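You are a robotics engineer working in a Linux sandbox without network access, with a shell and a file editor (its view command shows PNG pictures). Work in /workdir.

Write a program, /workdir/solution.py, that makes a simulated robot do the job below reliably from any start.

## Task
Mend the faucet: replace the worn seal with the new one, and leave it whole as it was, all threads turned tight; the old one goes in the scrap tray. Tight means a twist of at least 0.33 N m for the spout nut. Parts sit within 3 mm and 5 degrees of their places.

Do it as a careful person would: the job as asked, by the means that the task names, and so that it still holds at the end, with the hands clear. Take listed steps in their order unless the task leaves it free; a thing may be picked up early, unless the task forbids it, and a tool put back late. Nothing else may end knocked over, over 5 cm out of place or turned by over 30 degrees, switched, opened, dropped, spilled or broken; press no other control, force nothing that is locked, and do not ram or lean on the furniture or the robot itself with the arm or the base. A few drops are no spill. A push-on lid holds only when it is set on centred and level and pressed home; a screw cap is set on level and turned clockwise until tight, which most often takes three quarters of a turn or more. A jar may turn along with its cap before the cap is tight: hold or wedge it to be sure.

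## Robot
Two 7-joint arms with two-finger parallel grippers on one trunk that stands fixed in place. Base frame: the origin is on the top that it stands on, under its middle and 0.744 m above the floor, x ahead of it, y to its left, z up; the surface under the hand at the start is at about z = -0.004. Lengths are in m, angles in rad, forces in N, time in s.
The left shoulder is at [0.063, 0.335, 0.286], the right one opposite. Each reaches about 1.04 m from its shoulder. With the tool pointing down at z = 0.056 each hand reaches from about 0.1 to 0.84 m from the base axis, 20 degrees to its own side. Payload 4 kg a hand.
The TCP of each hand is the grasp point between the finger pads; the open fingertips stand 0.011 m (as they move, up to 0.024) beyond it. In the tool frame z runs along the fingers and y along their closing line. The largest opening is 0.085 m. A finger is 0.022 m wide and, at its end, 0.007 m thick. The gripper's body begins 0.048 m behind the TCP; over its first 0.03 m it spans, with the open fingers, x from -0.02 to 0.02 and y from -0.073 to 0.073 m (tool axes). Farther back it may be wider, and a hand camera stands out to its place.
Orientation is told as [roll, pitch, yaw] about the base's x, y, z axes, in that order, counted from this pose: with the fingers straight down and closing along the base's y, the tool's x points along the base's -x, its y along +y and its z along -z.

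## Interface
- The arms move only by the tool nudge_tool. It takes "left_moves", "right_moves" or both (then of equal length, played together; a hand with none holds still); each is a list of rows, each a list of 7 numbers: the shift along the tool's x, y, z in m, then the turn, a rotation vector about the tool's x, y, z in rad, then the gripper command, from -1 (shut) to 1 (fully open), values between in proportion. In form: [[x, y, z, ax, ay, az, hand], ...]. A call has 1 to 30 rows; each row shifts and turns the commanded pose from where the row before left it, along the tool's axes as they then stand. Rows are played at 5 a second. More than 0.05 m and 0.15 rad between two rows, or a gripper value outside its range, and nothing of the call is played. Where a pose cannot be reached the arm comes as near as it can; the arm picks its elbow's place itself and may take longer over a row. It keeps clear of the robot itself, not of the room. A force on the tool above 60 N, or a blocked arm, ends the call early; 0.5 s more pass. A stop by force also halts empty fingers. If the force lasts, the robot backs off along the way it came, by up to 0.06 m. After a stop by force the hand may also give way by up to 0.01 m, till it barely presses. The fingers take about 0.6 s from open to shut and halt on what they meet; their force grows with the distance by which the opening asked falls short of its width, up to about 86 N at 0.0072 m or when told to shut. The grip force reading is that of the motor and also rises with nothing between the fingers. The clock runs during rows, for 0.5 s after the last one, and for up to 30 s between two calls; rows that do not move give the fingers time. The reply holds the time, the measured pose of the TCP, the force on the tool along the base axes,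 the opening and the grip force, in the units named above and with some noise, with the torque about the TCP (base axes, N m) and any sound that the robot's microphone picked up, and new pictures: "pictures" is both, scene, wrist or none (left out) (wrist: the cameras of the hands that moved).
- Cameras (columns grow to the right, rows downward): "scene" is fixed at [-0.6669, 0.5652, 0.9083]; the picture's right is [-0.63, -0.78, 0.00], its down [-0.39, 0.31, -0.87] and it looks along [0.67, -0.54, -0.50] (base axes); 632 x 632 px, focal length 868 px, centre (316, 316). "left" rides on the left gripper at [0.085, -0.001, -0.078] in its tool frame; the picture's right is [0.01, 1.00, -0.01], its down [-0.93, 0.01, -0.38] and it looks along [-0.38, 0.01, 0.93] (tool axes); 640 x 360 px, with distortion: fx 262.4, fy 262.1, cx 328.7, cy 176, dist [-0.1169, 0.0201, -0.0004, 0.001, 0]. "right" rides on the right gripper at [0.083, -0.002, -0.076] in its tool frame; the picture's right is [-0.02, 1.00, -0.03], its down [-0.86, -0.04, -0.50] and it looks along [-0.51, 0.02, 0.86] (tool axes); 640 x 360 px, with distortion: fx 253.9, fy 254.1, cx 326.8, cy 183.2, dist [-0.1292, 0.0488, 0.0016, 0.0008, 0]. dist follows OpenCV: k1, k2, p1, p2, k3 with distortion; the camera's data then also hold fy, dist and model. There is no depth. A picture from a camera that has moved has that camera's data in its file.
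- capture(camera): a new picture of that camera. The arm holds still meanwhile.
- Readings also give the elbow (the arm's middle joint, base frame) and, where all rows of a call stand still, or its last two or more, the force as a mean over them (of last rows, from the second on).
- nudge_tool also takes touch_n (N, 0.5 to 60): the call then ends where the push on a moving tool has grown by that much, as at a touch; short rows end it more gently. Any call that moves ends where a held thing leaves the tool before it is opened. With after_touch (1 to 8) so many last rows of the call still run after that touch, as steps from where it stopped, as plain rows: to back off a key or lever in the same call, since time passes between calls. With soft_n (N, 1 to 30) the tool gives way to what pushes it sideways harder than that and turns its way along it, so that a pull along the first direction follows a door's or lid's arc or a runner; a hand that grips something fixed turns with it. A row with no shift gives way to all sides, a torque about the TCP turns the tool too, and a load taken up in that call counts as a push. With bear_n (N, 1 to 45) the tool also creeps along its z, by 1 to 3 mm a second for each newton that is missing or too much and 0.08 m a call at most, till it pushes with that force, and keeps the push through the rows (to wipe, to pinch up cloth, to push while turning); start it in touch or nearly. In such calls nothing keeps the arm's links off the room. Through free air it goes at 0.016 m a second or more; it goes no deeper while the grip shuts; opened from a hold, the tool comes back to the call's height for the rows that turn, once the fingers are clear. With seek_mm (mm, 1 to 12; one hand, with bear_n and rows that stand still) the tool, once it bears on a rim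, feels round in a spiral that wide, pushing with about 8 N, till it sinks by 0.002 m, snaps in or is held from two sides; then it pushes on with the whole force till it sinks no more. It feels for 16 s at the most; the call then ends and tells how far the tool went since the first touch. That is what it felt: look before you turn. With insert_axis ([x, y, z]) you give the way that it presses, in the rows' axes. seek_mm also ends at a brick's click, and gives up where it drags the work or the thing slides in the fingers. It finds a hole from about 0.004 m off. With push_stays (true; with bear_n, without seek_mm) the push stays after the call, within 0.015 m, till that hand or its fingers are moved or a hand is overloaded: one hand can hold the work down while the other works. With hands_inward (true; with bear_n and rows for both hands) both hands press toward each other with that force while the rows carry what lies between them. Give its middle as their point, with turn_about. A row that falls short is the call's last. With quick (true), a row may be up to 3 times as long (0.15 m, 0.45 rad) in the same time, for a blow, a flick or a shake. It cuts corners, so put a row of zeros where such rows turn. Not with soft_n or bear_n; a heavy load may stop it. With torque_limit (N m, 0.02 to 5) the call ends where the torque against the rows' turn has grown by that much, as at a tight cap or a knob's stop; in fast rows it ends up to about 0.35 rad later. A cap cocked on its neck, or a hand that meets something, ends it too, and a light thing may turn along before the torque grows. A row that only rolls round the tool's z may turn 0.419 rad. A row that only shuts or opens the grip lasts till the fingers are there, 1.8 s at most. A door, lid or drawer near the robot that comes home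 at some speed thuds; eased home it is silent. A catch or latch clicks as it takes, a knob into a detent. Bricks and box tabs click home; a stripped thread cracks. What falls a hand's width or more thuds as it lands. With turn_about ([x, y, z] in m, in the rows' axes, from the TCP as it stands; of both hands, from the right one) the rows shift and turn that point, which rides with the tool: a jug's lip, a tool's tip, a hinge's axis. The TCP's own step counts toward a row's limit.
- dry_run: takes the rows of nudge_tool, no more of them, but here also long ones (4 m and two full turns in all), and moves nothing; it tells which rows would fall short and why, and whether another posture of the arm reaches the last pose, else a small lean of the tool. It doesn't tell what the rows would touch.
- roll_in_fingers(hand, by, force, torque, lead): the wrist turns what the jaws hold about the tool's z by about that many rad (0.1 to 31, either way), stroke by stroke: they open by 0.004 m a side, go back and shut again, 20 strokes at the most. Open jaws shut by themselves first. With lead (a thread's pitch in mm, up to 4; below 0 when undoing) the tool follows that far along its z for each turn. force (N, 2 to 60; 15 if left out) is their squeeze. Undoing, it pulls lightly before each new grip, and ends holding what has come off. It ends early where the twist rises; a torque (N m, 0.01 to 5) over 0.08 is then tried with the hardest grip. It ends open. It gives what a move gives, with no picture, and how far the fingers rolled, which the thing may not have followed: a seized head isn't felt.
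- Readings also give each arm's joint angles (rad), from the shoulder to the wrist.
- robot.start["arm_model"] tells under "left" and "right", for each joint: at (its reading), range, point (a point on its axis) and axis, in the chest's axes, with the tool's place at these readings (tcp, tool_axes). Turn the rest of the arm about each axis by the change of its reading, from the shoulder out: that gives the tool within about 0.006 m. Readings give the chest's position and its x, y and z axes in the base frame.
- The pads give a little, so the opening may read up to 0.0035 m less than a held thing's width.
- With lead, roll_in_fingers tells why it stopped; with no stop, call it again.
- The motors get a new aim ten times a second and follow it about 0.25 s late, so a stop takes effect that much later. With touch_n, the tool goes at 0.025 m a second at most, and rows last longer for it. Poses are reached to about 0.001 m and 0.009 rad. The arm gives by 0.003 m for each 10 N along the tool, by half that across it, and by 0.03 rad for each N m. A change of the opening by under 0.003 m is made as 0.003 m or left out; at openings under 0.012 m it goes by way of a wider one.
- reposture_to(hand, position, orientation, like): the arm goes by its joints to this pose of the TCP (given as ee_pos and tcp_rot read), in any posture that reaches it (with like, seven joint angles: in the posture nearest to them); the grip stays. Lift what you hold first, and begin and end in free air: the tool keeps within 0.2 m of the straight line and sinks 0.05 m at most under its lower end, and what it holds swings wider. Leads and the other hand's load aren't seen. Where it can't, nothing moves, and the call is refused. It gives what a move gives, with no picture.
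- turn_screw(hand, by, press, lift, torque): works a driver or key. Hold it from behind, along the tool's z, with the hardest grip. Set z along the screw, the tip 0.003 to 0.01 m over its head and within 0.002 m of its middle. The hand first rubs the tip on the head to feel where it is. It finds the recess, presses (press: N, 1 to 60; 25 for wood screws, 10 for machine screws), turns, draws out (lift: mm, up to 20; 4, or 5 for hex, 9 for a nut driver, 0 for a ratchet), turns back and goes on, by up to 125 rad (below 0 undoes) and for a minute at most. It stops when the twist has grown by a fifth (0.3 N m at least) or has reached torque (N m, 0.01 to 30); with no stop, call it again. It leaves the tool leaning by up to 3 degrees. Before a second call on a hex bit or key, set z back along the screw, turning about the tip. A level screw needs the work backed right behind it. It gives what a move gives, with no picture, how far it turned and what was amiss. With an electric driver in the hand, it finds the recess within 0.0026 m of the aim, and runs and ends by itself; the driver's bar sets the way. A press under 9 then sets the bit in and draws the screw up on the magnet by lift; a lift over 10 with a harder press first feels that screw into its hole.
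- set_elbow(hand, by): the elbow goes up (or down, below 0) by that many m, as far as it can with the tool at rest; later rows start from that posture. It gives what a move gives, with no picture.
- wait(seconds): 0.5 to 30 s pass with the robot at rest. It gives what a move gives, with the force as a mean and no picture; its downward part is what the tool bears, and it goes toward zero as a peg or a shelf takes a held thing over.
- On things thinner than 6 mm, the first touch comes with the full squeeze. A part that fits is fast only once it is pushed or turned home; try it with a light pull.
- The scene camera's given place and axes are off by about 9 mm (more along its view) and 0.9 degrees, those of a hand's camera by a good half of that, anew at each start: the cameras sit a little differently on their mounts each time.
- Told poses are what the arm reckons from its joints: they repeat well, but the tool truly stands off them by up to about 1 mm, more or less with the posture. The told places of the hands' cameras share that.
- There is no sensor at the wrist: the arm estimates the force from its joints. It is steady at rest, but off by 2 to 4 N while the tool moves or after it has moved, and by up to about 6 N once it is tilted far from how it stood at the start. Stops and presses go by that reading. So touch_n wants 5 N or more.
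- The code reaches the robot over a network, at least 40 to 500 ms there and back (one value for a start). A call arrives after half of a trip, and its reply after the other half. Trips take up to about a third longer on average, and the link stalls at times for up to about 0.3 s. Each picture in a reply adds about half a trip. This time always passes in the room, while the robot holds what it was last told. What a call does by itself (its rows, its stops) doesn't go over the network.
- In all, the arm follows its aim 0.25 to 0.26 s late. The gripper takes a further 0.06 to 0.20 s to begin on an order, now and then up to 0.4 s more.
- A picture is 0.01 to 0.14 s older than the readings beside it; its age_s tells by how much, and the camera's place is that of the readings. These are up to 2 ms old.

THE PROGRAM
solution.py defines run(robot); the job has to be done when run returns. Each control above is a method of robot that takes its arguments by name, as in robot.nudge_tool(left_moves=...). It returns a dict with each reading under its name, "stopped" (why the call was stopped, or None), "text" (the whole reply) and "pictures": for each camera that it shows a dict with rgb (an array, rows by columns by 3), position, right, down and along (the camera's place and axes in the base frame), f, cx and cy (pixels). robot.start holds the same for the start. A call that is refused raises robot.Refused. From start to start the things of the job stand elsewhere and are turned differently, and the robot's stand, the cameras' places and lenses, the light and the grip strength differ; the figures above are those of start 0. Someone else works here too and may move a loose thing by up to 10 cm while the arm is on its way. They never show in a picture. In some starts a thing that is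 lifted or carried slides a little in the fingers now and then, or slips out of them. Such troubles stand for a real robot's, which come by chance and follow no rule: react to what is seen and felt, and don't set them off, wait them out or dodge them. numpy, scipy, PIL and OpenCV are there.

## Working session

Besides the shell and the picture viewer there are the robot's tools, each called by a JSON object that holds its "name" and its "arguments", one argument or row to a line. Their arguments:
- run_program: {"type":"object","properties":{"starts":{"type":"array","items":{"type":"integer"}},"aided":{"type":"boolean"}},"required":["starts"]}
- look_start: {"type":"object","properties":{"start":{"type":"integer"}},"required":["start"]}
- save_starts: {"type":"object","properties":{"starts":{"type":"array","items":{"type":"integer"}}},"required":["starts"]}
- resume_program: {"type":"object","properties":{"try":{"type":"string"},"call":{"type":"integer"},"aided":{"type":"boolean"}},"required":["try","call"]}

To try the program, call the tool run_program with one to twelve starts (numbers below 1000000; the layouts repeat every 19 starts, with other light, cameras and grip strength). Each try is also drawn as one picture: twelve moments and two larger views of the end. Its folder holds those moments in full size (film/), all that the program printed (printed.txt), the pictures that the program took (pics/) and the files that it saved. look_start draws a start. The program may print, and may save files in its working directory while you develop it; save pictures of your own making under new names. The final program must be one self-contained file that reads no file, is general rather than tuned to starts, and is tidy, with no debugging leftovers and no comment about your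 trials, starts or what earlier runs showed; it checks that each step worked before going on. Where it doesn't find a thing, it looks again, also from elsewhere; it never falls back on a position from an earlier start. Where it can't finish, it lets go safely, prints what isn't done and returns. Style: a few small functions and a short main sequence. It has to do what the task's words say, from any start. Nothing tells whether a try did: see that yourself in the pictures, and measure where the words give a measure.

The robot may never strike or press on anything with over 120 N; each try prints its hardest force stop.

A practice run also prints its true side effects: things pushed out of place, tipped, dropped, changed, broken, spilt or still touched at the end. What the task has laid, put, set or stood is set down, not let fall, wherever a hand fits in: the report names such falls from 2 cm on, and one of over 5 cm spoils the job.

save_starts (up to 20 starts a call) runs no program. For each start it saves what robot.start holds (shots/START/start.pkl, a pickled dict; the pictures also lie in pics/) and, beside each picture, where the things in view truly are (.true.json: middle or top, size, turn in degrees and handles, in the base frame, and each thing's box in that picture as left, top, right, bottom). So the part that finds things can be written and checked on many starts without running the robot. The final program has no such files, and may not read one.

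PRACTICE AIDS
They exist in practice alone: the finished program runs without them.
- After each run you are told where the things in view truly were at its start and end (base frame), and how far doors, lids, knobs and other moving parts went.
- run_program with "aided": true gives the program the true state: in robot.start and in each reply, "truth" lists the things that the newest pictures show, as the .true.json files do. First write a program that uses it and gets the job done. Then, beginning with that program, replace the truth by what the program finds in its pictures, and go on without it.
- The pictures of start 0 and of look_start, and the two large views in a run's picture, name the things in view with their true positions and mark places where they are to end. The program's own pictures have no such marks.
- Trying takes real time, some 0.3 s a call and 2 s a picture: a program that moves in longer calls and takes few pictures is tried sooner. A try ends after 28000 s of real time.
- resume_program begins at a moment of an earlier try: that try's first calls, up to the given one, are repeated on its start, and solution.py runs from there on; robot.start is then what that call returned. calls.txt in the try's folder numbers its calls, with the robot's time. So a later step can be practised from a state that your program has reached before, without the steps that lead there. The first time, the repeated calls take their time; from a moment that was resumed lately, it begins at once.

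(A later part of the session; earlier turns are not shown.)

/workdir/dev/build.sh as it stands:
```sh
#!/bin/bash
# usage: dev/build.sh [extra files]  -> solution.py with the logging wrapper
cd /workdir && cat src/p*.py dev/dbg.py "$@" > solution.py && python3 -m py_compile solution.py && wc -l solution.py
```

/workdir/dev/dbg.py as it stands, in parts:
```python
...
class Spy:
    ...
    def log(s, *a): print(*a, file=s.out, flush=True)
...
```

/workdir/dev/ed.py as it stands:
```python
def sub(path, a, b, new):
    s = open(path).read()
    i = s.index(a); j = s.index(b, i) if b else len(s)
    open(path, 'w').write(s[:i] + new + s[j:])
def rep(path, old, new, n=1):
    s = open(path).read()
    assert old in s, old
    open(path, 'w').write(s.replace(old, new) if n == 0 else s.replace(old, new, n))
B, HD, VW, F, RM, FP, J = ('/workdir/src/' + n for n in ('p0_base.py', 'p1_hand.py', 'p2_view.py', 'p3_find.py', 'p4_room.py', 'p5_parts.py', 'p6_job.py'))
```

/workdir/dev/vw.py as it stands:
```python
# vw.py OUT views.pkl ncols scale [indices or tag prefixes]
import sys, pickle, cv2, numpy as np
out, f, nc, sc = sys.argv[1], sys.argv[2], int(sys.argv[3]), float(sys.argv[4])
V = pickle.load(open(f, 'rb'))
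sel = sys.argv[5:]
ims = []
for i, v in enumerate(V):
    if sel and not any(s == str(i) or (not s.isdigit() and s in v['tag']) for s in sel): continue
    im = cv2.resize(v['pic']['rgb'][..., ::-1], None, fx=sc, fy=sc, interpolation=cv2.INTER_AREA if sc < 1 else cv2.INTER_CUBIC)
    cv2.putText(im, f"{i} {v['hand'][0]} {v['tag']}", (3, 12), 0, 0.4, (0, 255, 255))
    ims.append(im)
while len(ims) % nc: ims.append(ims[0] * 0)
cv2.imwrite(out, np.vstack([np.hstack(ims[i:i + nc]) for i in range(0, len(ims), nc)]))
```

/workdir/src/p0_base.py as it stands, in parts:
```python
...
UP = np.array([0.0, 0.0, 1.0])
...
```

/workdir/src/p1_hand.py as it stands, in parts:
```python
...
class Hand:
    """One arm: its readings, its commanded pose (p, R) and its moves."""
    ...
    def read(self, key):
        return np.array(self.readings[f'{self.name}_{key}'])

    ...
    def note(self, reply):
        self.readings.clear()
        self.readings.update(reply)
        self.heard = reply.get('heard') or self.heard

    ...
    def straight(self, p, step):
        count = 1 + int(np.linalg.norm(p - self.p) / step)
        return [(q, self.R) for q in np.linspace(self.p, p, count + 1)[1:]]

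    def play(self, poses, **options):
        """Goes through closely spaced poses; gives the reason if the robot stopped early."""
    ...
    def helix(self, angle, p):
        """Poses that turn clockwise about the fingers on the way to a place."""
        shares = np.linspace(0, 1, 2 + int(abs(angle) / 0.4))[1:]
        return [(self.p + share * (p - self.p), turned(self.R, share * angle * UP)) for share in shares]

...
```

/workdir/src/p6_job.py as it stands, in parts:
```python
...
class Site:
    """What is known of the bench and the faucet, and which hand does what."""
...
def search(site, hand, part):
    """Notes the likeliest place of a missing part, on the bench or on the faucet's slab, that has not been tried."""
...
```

{"name": "resume_program", "arguments": {
  "try": "027_start115",
  "call": 69,
  "aided": true
}}

```text
start 115: the program ran to its end; ended at 195 s after 4 calls; force stops 0; side effects: faucet dome is still touched; picture: runs/028_start115/film.png
truly, at the start (base frame, m): new seal middle [0.441, 0.056, 0.001], turned -137.0 degrees; spout middle [0.374, 0.148, 0.102], turned 33.0 degrees; slip ring middle [0.316, 0.11, 0.124], turned -131.0 degrees; spout nut middle [0.315, 0.11, 0.136], turned -57.0 degrees; trim dome middle [0.315, 0.11, 0.151], turned -132.0 degrees; faucet lever middle [0.339, 0.088, 0.181], turned -132.0 degrees; worn seal middle [0.315, 0.11, 0.062], turned -132.0 degrees; scrap tray top [0.241, -0.111, 0.0], turned -146.0 degrees; leaflet middle [0.49, -0.11, 0.135], turned -131.0 degrees; scrap tray middle [0.241, -0.111, 0.009], turned -146.0 degrees
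truly, at the end (base frame, m): new seal middle [0.441, 0.056, 0.001], turned -137.0 degrees; spout middle [0.374, 0.148, 0.102], turned 33.0 degrees; slip ring middle [0.316, 0.11, 0.124], turned -131.0 degrees; spout nut middle [0.315, 0.11, 0.136], turned -57.0 degrees; trim dome middle [0.315, 0.11, 0.151], turned -131.0 degrees; faucet lever middle [0.136, 0.157, 0.006], turned -80.0 degrees; worn seal middle [0.315, 0.11, 0.062], turned -132.0 degrees; leaflet middle [0.49, -0.11, 0.135], turned -131.0 degrees; scrap tray middle [0.241, -0.111, 0.009], turned -146.0 degrees; yellow triangle tile middle [0.489, 0.408, 0.002], turned 103.0 degrees; white diamond tile middle [0.662, 0.347, 0.002], turned -89.0 degrees; laundry detergent middle [0.782, 0.151, 0.139], turned 172.0 degrees; white diamond tile middle [0.631, 0.438, 0.002], turned -137.0 degrees; yellow triangle tile middle [0.736, 0.42, 0.002], turned 180.0 degrees
t=194.6 lever 0/0d dome 0 nut 0 ring 0 spout 0/0d seal 150
```

```bash
cd /workdir && python3 dev/vw.py v/a.png runs/028_start115/views.pkl 2 1 0 1; ls runs/028_start115/film; python3 - <<'E'
import cv2,numpy as np
a=cv2.imread('/workdir/v/a.png'); f=cv2.imread('/workdir/runs/028_start115/film.png'); print(a.shape,f.shape)
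h=f.shape[0]; b=f[int(h*0.58):]; b=cv2.resize(b,(a.shape[1],int(b.shape[0]*a.shape[1]/b.shape[1])))
cv2.imwrite('/workdir/v/a.png',np.vstack([a,b]))
E
```

```text
00_0s.png
01_31s.png
02_45s.png
03_58s.png
04_72s.png
05_92s.png
06_99s.png
07_121s.png
08_135s.png
09_154s.png
10_179s.png
11_195s.png
(360, 1280, 3) (1000, 1280, 3)
```

View /workdir/v/a.png

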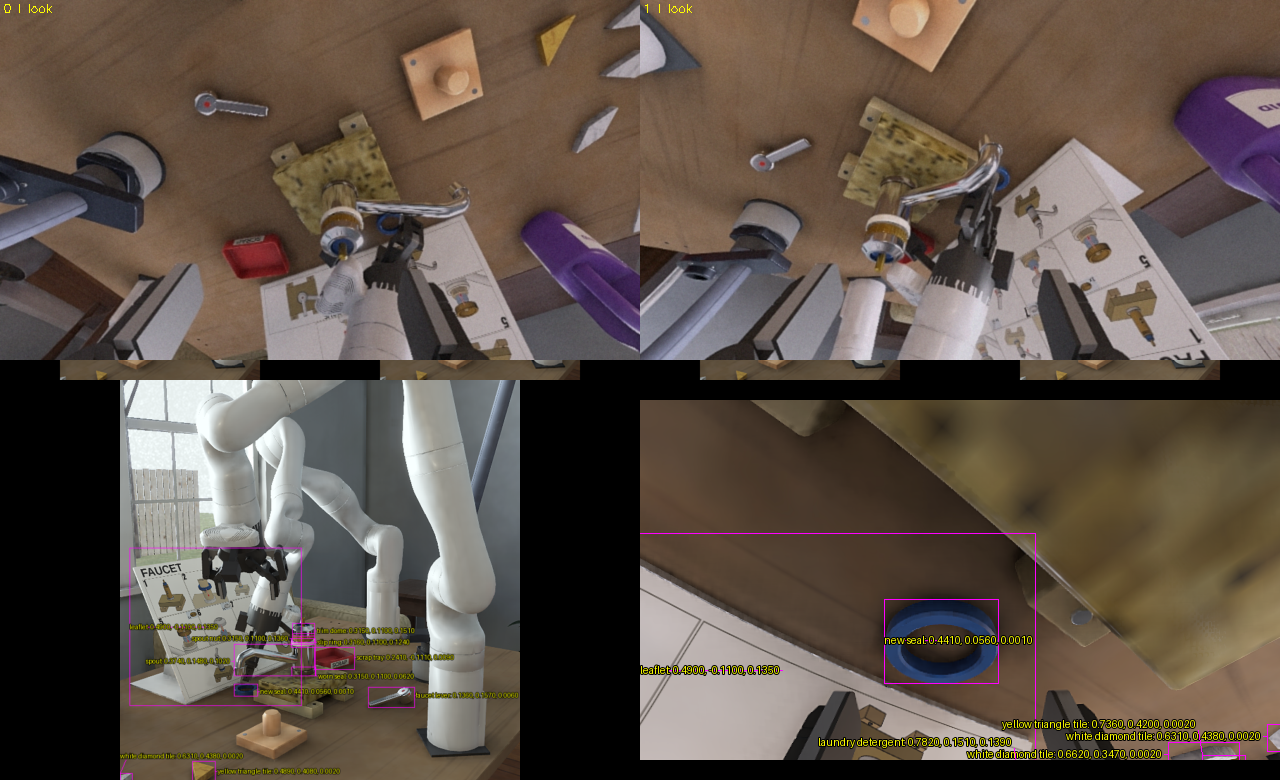

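```bash
cd /workdir && cat > dev/e15.py <<'E'
def resumed(robot):
    site = Site.__new__(Site); SPY.site = site
    readings = dict(robot.start)
    site.hand, site.helper = site.hands = [Hand(robot, name, readings) for name in ('right', 'left')]
    site.foot = site.scale = None; site.yaws = {}
    return site
def experiment(robot):
    site = resumed(robot)
    h = site.hand; h.opening = 0.0312
    p0 = h.p.copy(); R0 = h.R
    for k in range(14):
        if h.play([(h.p + (0.012 if k < 2 else 0.003) * UP, h.R)]) or 'pop' in h.heard: break
    if 'pop' not in h.heard:
        h.play([(p0, R0)])
        try:
            h.play([(h.p, h.R)] * 20, bear_n=45, insert_axis=[0, 0, -1])
            SPY.log(SPY.last['text'][-400:])
        except Exception as e: print(e)
E
dev/build.sh dev/e15.py
```

```text
1211 solution.py
```

{"name": "resume_program", "arguments": {
  "try": "027_start126",
  "call": 66,
  "aided": true
}}

```text
start 126: the program ran to its end; ended at 171 s after 8 calls; force stops 0; side effects: faucet dome is still touched; picture: runs/029_start126/film.png
truly, at the start (base frame, m): new seal middle [0.232, -0.209, -0.003], turned -138.0 degrees; spout middle [0.282, 0.29, 0.098], turned 89.0 degrees; slip ring middle [0.28, 0.221, 0.118], turned -76.0 degrees; spout nut middle [0.28, 0.221, 0.128], turned -76.0 degrees; trim dome middle [0.28, 0.221, 0.145], turned -76.0 degrees; faucet lever middle [0.31, 0.228, 0.175], turned -76.0 degrees; worn seal middle [0.28, 0.221, 0.057], turned -76.0 degrees; scrap tray top [0.418, 0.056, -0.004], turned -85.0 degrees; tall mug middle [0.432, -0.27, 0.062], turned 131.0 degrees; leaflet middle [0.613, 0.068, 0.133], turned -74.0 degrees; scrap tray middle [0.418, 0.056, 0.005], turned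 -85.0 degrees
truly, at the end (base frame, m): new seal middle [0.232, -0.209, -0.003], turned -138.0 degrees; spout middle [0.282, 0.29, 0.098], turned 89.0 degrees; slip ring middle [0.28, 0.221, 0.118], turned -76.0 degrees; spout nut middle [0.28, 0.221, 0.128], turned -76.0 degrees; trim dome middle [0.28, 0.221, 0.145], turned -77.0 degrees; faucet lever middle [0.134, 0.133, 0.002], turned -116.0 degrees; worn seal middle [0.28, 0.221, 0.057], turned -76.0 degrees; scrap tray top [0.418, 0.056, -0.004], turned -85.0 degrees; scrap tray middle [0.418, 0.056, 0.005], turned -85.0 degrees; leaflet middle [0.613, 0.068, 0.133], turned -74.0 degrees; yellow triangle tile middle [0.08, 0.561, -0.002], turned 53.0 degrees
t=170.6 lever 0/0d dome 0 nut 0 ring 0 spout 0/0d seal 437
```

```bash
cd /workdir && cut -c1-260 runs/029_start126/log.txt | tail -32
```

```text
        * new seal [232 -209 -3] yaw -138.0 tilt 0
        * spout [282 290 98] yaw 89.0 tilt 0
        * slip ring [280 221 118] yaw -76.0 tilt 0 in r [-0.6 0.7 42.1]
        * spout nut [280 221 128] yaw -76.0 tilt 0 in r [-0.6 0.7 32.1]
        * trim dome [280 221 145] yaw -76.0 tilt 0 in r [-0.6 0.6 15.1]
        * faucet lever [134 133 2] yaw -116.0 tilt 26
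        * worn seal [280 221 57] yaw -76.0 tilt 0
        * scrap tray [418 56 5] yaw -85.0 tilt 0
        * leaflet [613 68 133] yaw -74.0 tilt 0
1 t=160.4  r p=[279.6 220.3 160.1] a=[20 0 -0] e=[0.0 0.1 -12.0] er=[-2 2 -0] F=[2 2 -19] Tz=-0.06 g=46.0/31.2 ff=69.9   
2 t=161.2  r p=[279.7 220.3 160.1] a=[20 0 -0] e=[0.2 0.1 -24.0] er=[-3 5 0] F=[4 6 -26] Tz=-0.04 g=46.0/31.2 ff=70.9   
3 t=162.0  r p=[279.7 220.3 160.1] a=[20 0 -0] e=[0.2 0.1 -27.0] er=[-6 7 0] F=[5 6 -27] Tz=-0.02 g=46.0/31.2 ff=71.3   
4 t=162.7  r p=[279.8 220.4 160.1] a=[20 1 -0] e=[0.3 0.2 -30.0] er=[-9 11 2] F=[6 7 -26] Tz=0.02 g=46.0/31.2 ff=70.5   
5 t=163.5  r p=[279.9 220.4 160.1] a=[20 1 -0] e=[0.4 0.2 -33.0] er=[-10 13 2] F=[6 8 -27] Tz=0.03 g=46.0/31.2 ff=70.5   
        * trim dome [280 221 145] yaw -77.0 tilt 0 in r [-0.5 0.6 15.1]
6 t=164.8  r p=[279.9 220.5 160.1] a=[20 1 -0] e=[0.4 0.3 -36.0] er=[-11 15 2] F=[0 -3 0] Tz=-0.08 g=46.0/31.2 ff=70.8  STOP stopped in row 1 (right hand): the arm was blocked; the commanded pose is now the measured one {'stops so far': 1}
7 t=165.6  r p=[279.8 220.4 160.1] a=[20 1 -0] e=[0.2 0.2 -0.0] er=[-8 9 2] F=[1 0 1] Tz=-0.08 g=46.0/31.2 ff=70.8   {'stops so far': 1}
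8 t=170.6  r p=[280.6 220.8 160.4] a=[20 4 -1] e=[1.0 0.6 0.3] er=[-30 62 -5] F=[-0 -0 -1] Tz=-0.07 g=46.0/31.2 ff=70.9  STOP stopped in row 20 (right hand): the arm was blocked; the commanded pose is now the measured one {'stops so far': 2}
orce: 70.9
right_joint angles: [0.848, 0.962, -0.794, 1.042, 0.581, 1.395, 1.967]
right_elbow: [0.2919, -0.0781, 0.5312]
right joints allow a turn about the tool's z of: [5.76, -1.222]
chest position: [-0.0001, -0.0, 0.2859]
chest axes: [[1.0, 0.0, 0.0], [0.0, 1.0, 0.0], [0.0, 0.0, 1.0]]
stops so far: 2
stopped in row 20 (right hand): the arm was blocked; the commanded pose is now the measured one
state {'foot': None, 'scale': None, 'yaws': {}, 'mounts': {'right': array([0., 0., 0., 0., 0., 0.]), 'left': array([0., 0., 0., 0., 0., 0.])}, 'bench': {'right': None, 'left': None}, 'work': 'right'}
```

```bash
cd /workdir && python3 - <<'E'
exec(open('dev/ed.py').read())
sub('dev/e15.py','def experiment',None,'''def experiment(robot):
    site = resumed(robot)
    h = site.hand; h.opening = 0.0312
    p0 = h.p.copy(); R0 = h.R
    for k in range(3):
        h.note(robot.set_elbow(hand=h.name, by=-0.07))
        SPY.log(SPY.last['text'][-520:])
        h.play(h.straight(p0 + 0.026 * UP, 0.004))
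        SPY.log(h.read('joint angles'), h.read('elbow'))
        if 'pop' in h.heard: return
        h.play(h.straight(p0, 0.01))
    h.play(h.straight(p0 + 0.022 * UP, 0.004))
    for a in 0.3, -0.6, 0.3:
        h.play(h.helix(a, h.p))
''')
E
dev/build.sh dev/e15.py; python3 - <<'E'
import glob,re,numpy as np
for f in sorted(glob.glob('/workdir/runs/02[4-7]*/log.txt')):
    out=[]
    for l in open(f):
        if "'pop'" in l:
            m=re.search(r' ([lr]) p=\[(\S+) (\S+)',l); out.append('%.2f'%np.hypot(float(m[2])/1e3-.06,float(m[3])/1e3-(.33 if m[1]=='l' else -.33)))
    print(f.split('/')[3],out,end='; ')
E
```

```text
1213 solution.py
024_start102 ['0.53', '0.53']; 024_start105 ['0.62', '0.62']; 024_start95 ['0.46', '0.46']; 024_start96 ['0.51', '0.51']; 025_start115 []; 025_start116 ['0.40', '0.40']; 025_start117 ['0.57', '0.57']; 025_start118 ['0.27', '0.26']; 025_start119 ['0.51', '0.51']; 025_start120 ['0.32', '0.32']; 025_start121 ['0.44', '0.44', '0.44']; 025_start126 []; 025_start128 ['0.52', '0.52']; 025_start129 []; 025_start130 ['0.60', '0.60']; 025_start132 []; 026_start0 ['0.46', '0.46']; 026_start120 ['0.32', '0.32']; 026_start121 ['0.44']; 026_start130 ['0.60', '0.60']; 027_start115 ['0.51']; 027_start118 ['0.27', '0.26']; 027_start126 ['0.60']; 027_start129 ['0.31', '0.31']; 
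```

{"name": "resume_program", "arguments": {
  "try": "027_start126",
  "call": 66,
  "aided": true
}}

```text
start 126: the program ran to its end; ended at 178 s after 13 calls; force stops 0; side effects: faucet dome is still touched; picture: runs/030_start126/film.png
truly, at the start (base frame, m): new seal middle [0.232, -0.209, -0.003], turned -138.0 degrees; spout middle [0.282, 0.29, 0.098], turned 89.0 degrees; slip ring middle [0.28, 0.221, 0.118], turned -76.0 degrees; spout nut middle [0.28, 0.221, 0.128], turned -76.0 degrees; trim dome middle [0.28, 0.221, 0.145], turned -76.0 degrees; faucet lever middle [0.31, 0.228, 0.175], turned -76.0 degrees; worn seal middle [0.28, 0.221, 0.057], turned -76.0 degrees; scrap tray top [0.418, 0.056, -0.004], turned -85.0 degrees; tall mug middle [0.432, -0.27, 0.062], turned 131.0 degrees; leaflet middle [0.613, 0.068, 0.133], turned -74.0 degrees; scrap tray middle [0.418, 0.056, 0.005], turned -85.0 degrees
truly, at the end (base frame, m): new seal middle [0.232, -0.209, -0.003], turned -138.0 degrees; spout middle [0.282, 0.29, 0.098], turned 89.0 degrees; slip ring middle [0.28, 0.221, 0.118], turned -76.0 degrees; spout nut middle [0.28, 0.221, 0.128], turned -76.0 degrees; trim dome middle [0.28, 0.221, 0.145], turned -81.0 degrees; faucet lever middle [0.134, 0.133, 0.002], turned -116.0 degrees; worn seal middle [0.28, 0.221, 0.057], turned -76.0 degrees; scrap tray top [0.418, 0.056, -0.004], turned -85.0 degrees; scrap tray middle [0.418, 0.056, 0.005], turned -85.0 degrees; leaflet middle [0.613, 0.068, 0.133], turned -74.0 degrees; yellow triangle tile middle [0.08, 0.561, -0.002], turned 53.0 degrees
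t=178.4 lever 0/0d dome 0 nut 0 ring 0 spout 0/0d seal 437
```

```bash
cd /workdir && cut -c1-260 runs/030_start126/log.txt | tail -n +10 | grep -v "^chest\|^right_[tf]\|^left"
```

```text
1 t=161.4  r p=[279.6 220.2 160.1] a=[20 -0 -0] e=[0.0 0.0 0.0] er=[-1 -0 -0] F=[1 -4 2] Tz=-0.01 g=46.0/31.2 ff=69.9   
_force: 0.2
right_ee_pos: [0.2796, 0.2202, 0.1601]
right_joint angles: [0.733, 1.121, -1.292, 1.117, 1.049, 1.541, 1.712]
right_elbow: [0.3461, -0.086, 0.4738]
2 t=163.3  r p=[279.8 220.3 160.2] a=[20 1 -0] e=[0.1 0.1 -25.9] er=[-5 10 0] F=[4 5 -27] Tz=0.05 g=46.0/31.2 ff=70.9   
        * trim dome [280 221 145] yaw -77.0 tilt 0 in r [-0.6 0.6 15.2]
[ 0.733  1.124 -1.29   1.107  1.04   1.546  1.723] [ 0.347 -0.085  0.473]
3 t=164.5  r p=[279.8 220.3 160.1] a=[20 0 -0] e=[0.2 0.1 -0.0] er=[-4 6 -1] F=[2 -6 1] Tz=-0.01 g=46.0/31.2 ff=70.4   
4 t=166.0  r p=[279.8 220.3 160.2] a=[20 0 -0] e=[0.2 0.1 0.1] er=[-4 4 -1] F=[2 -7 1] Tz=0.04 g=46.0/31.2 ff=70.5   
orce: 0.2
right_ee_pos: [0.2798, 0.2203, 0.1602]
right_joint angles: [0.721, 1.29, -1.63, 1.11, 1.339, 1.751, 1.627]
right_elbow: [0.3701, -0.0729, 0.4091]
5 t=168.0  r p=[279.9 220.4 160.2] a=[20 1 -0] e=[0.2 0.2 -25.9] er=[-7 9 1] F=[6 3 -20] Tz=0.07 g=46.0/31.2 ff=70.5   
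[ 0.723  1.288 -1.625  1.103  1.332  1.751  1.634] [ 0.37  -0.073  0.409]
6 t=169.1  r p=[279.8 220.4 160.2] a=[20 0 -0] e=[0.2 0.2 0.1] er=[-5 6 -2] F=[3 -5 1] Tz=0.06 g=46.0/31.2 ff=70.8   
7 t=170.6  r p=[279.8 220.4 160.3] a=[20 0 -0] e=[0.2 0.2 0.2] er=[-5 4 -2] F=[1 -4 -0] Tz=0.11 g=46.0/31.2 ff=70.9   
ce: 0.1
right_ee_pos: [0.2798, 0.2204, 0.1603]
right_joint angles: [0.766, 1.447, -1.948, 1.11, 1.623, 1.969, 1.597]
right_elbow: [0.3699, -0.0511, 0.344]
8 t=172.6  r p=[279.9 220.4 160.2] a=[20 1 -0] e=[0.2 0.2 -25.9] er=[-9 10 -1] F=[6 5 -21] Tz=0.14 g=46.0/31.2 ff=70.3   
[ 0.733  1.342 -1.733  1.1    1.426  1.824  1.618] [ 0.372 -0.066  0.387]
9 t=173.8  r p=[279.8 220.4 160.2] a=[20 0 -0] e=[0.2 0.2 0.1] er=[-5 6 -2] F=[3 -4 -0] Tz=0.09 g=46.0/31.2 ff=70.6   
10 t=175.5  r p=[279.9 220.4 160.2] a=[20 1 -0] e=[0.4 0.2 -21.9] er=[-8 9 -2] F=[4 4 -21] Tz=0.04 g=46.0/31.2 ff=71.3   
11 t=176.4  r p=[279.4 220.5 160.3] a=[6 1 -1] e=[-0.1 0.3 -21.8] er=[-12 21 49] F=[7 5 -20] Tz=0.99 g=46.0/31.2 ff=70.7   
        * trim dome [280 221 145] yaw -90.0 tilt 0 in r [-0.9 0.6 15.3]
12 t=177.6  r p=[279.1 219.8 161.4] a=[35 1 -0] e=[-0.4 -0.4 -20.7] er=[-14 20 -35] F=[1 2 -21] Tz=-0.74 g=44.7/31.2 ff=71.1   
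        * trim dome [280 221 145] yaw -70.0 tilt 0 in r [-1.8 0.5 16.4]
13 t=178.4  r p=[278.1 220.0 161.6] a=[23 1 -0] e=[-1.4 -0.2 -20.5] er=[-14 21 56] F=[4 4 -21] Tz=0.94 g=44.7/31.2 ff=70.4   
        * trim dome [280 221 145] yaw -81.0 tilt 0 in r [-2.5 0.3 16.5]
state {'foot': None, 'scale': None, 'yaws': {}, 'mounts': {'right': array([0., 0., 0., 0., 0., 0.]), 'left': array([0., 0., 0., 0., 0., 0.])}, 'bench': {'right': None, 'left': None}, 'work': 'right'}
```

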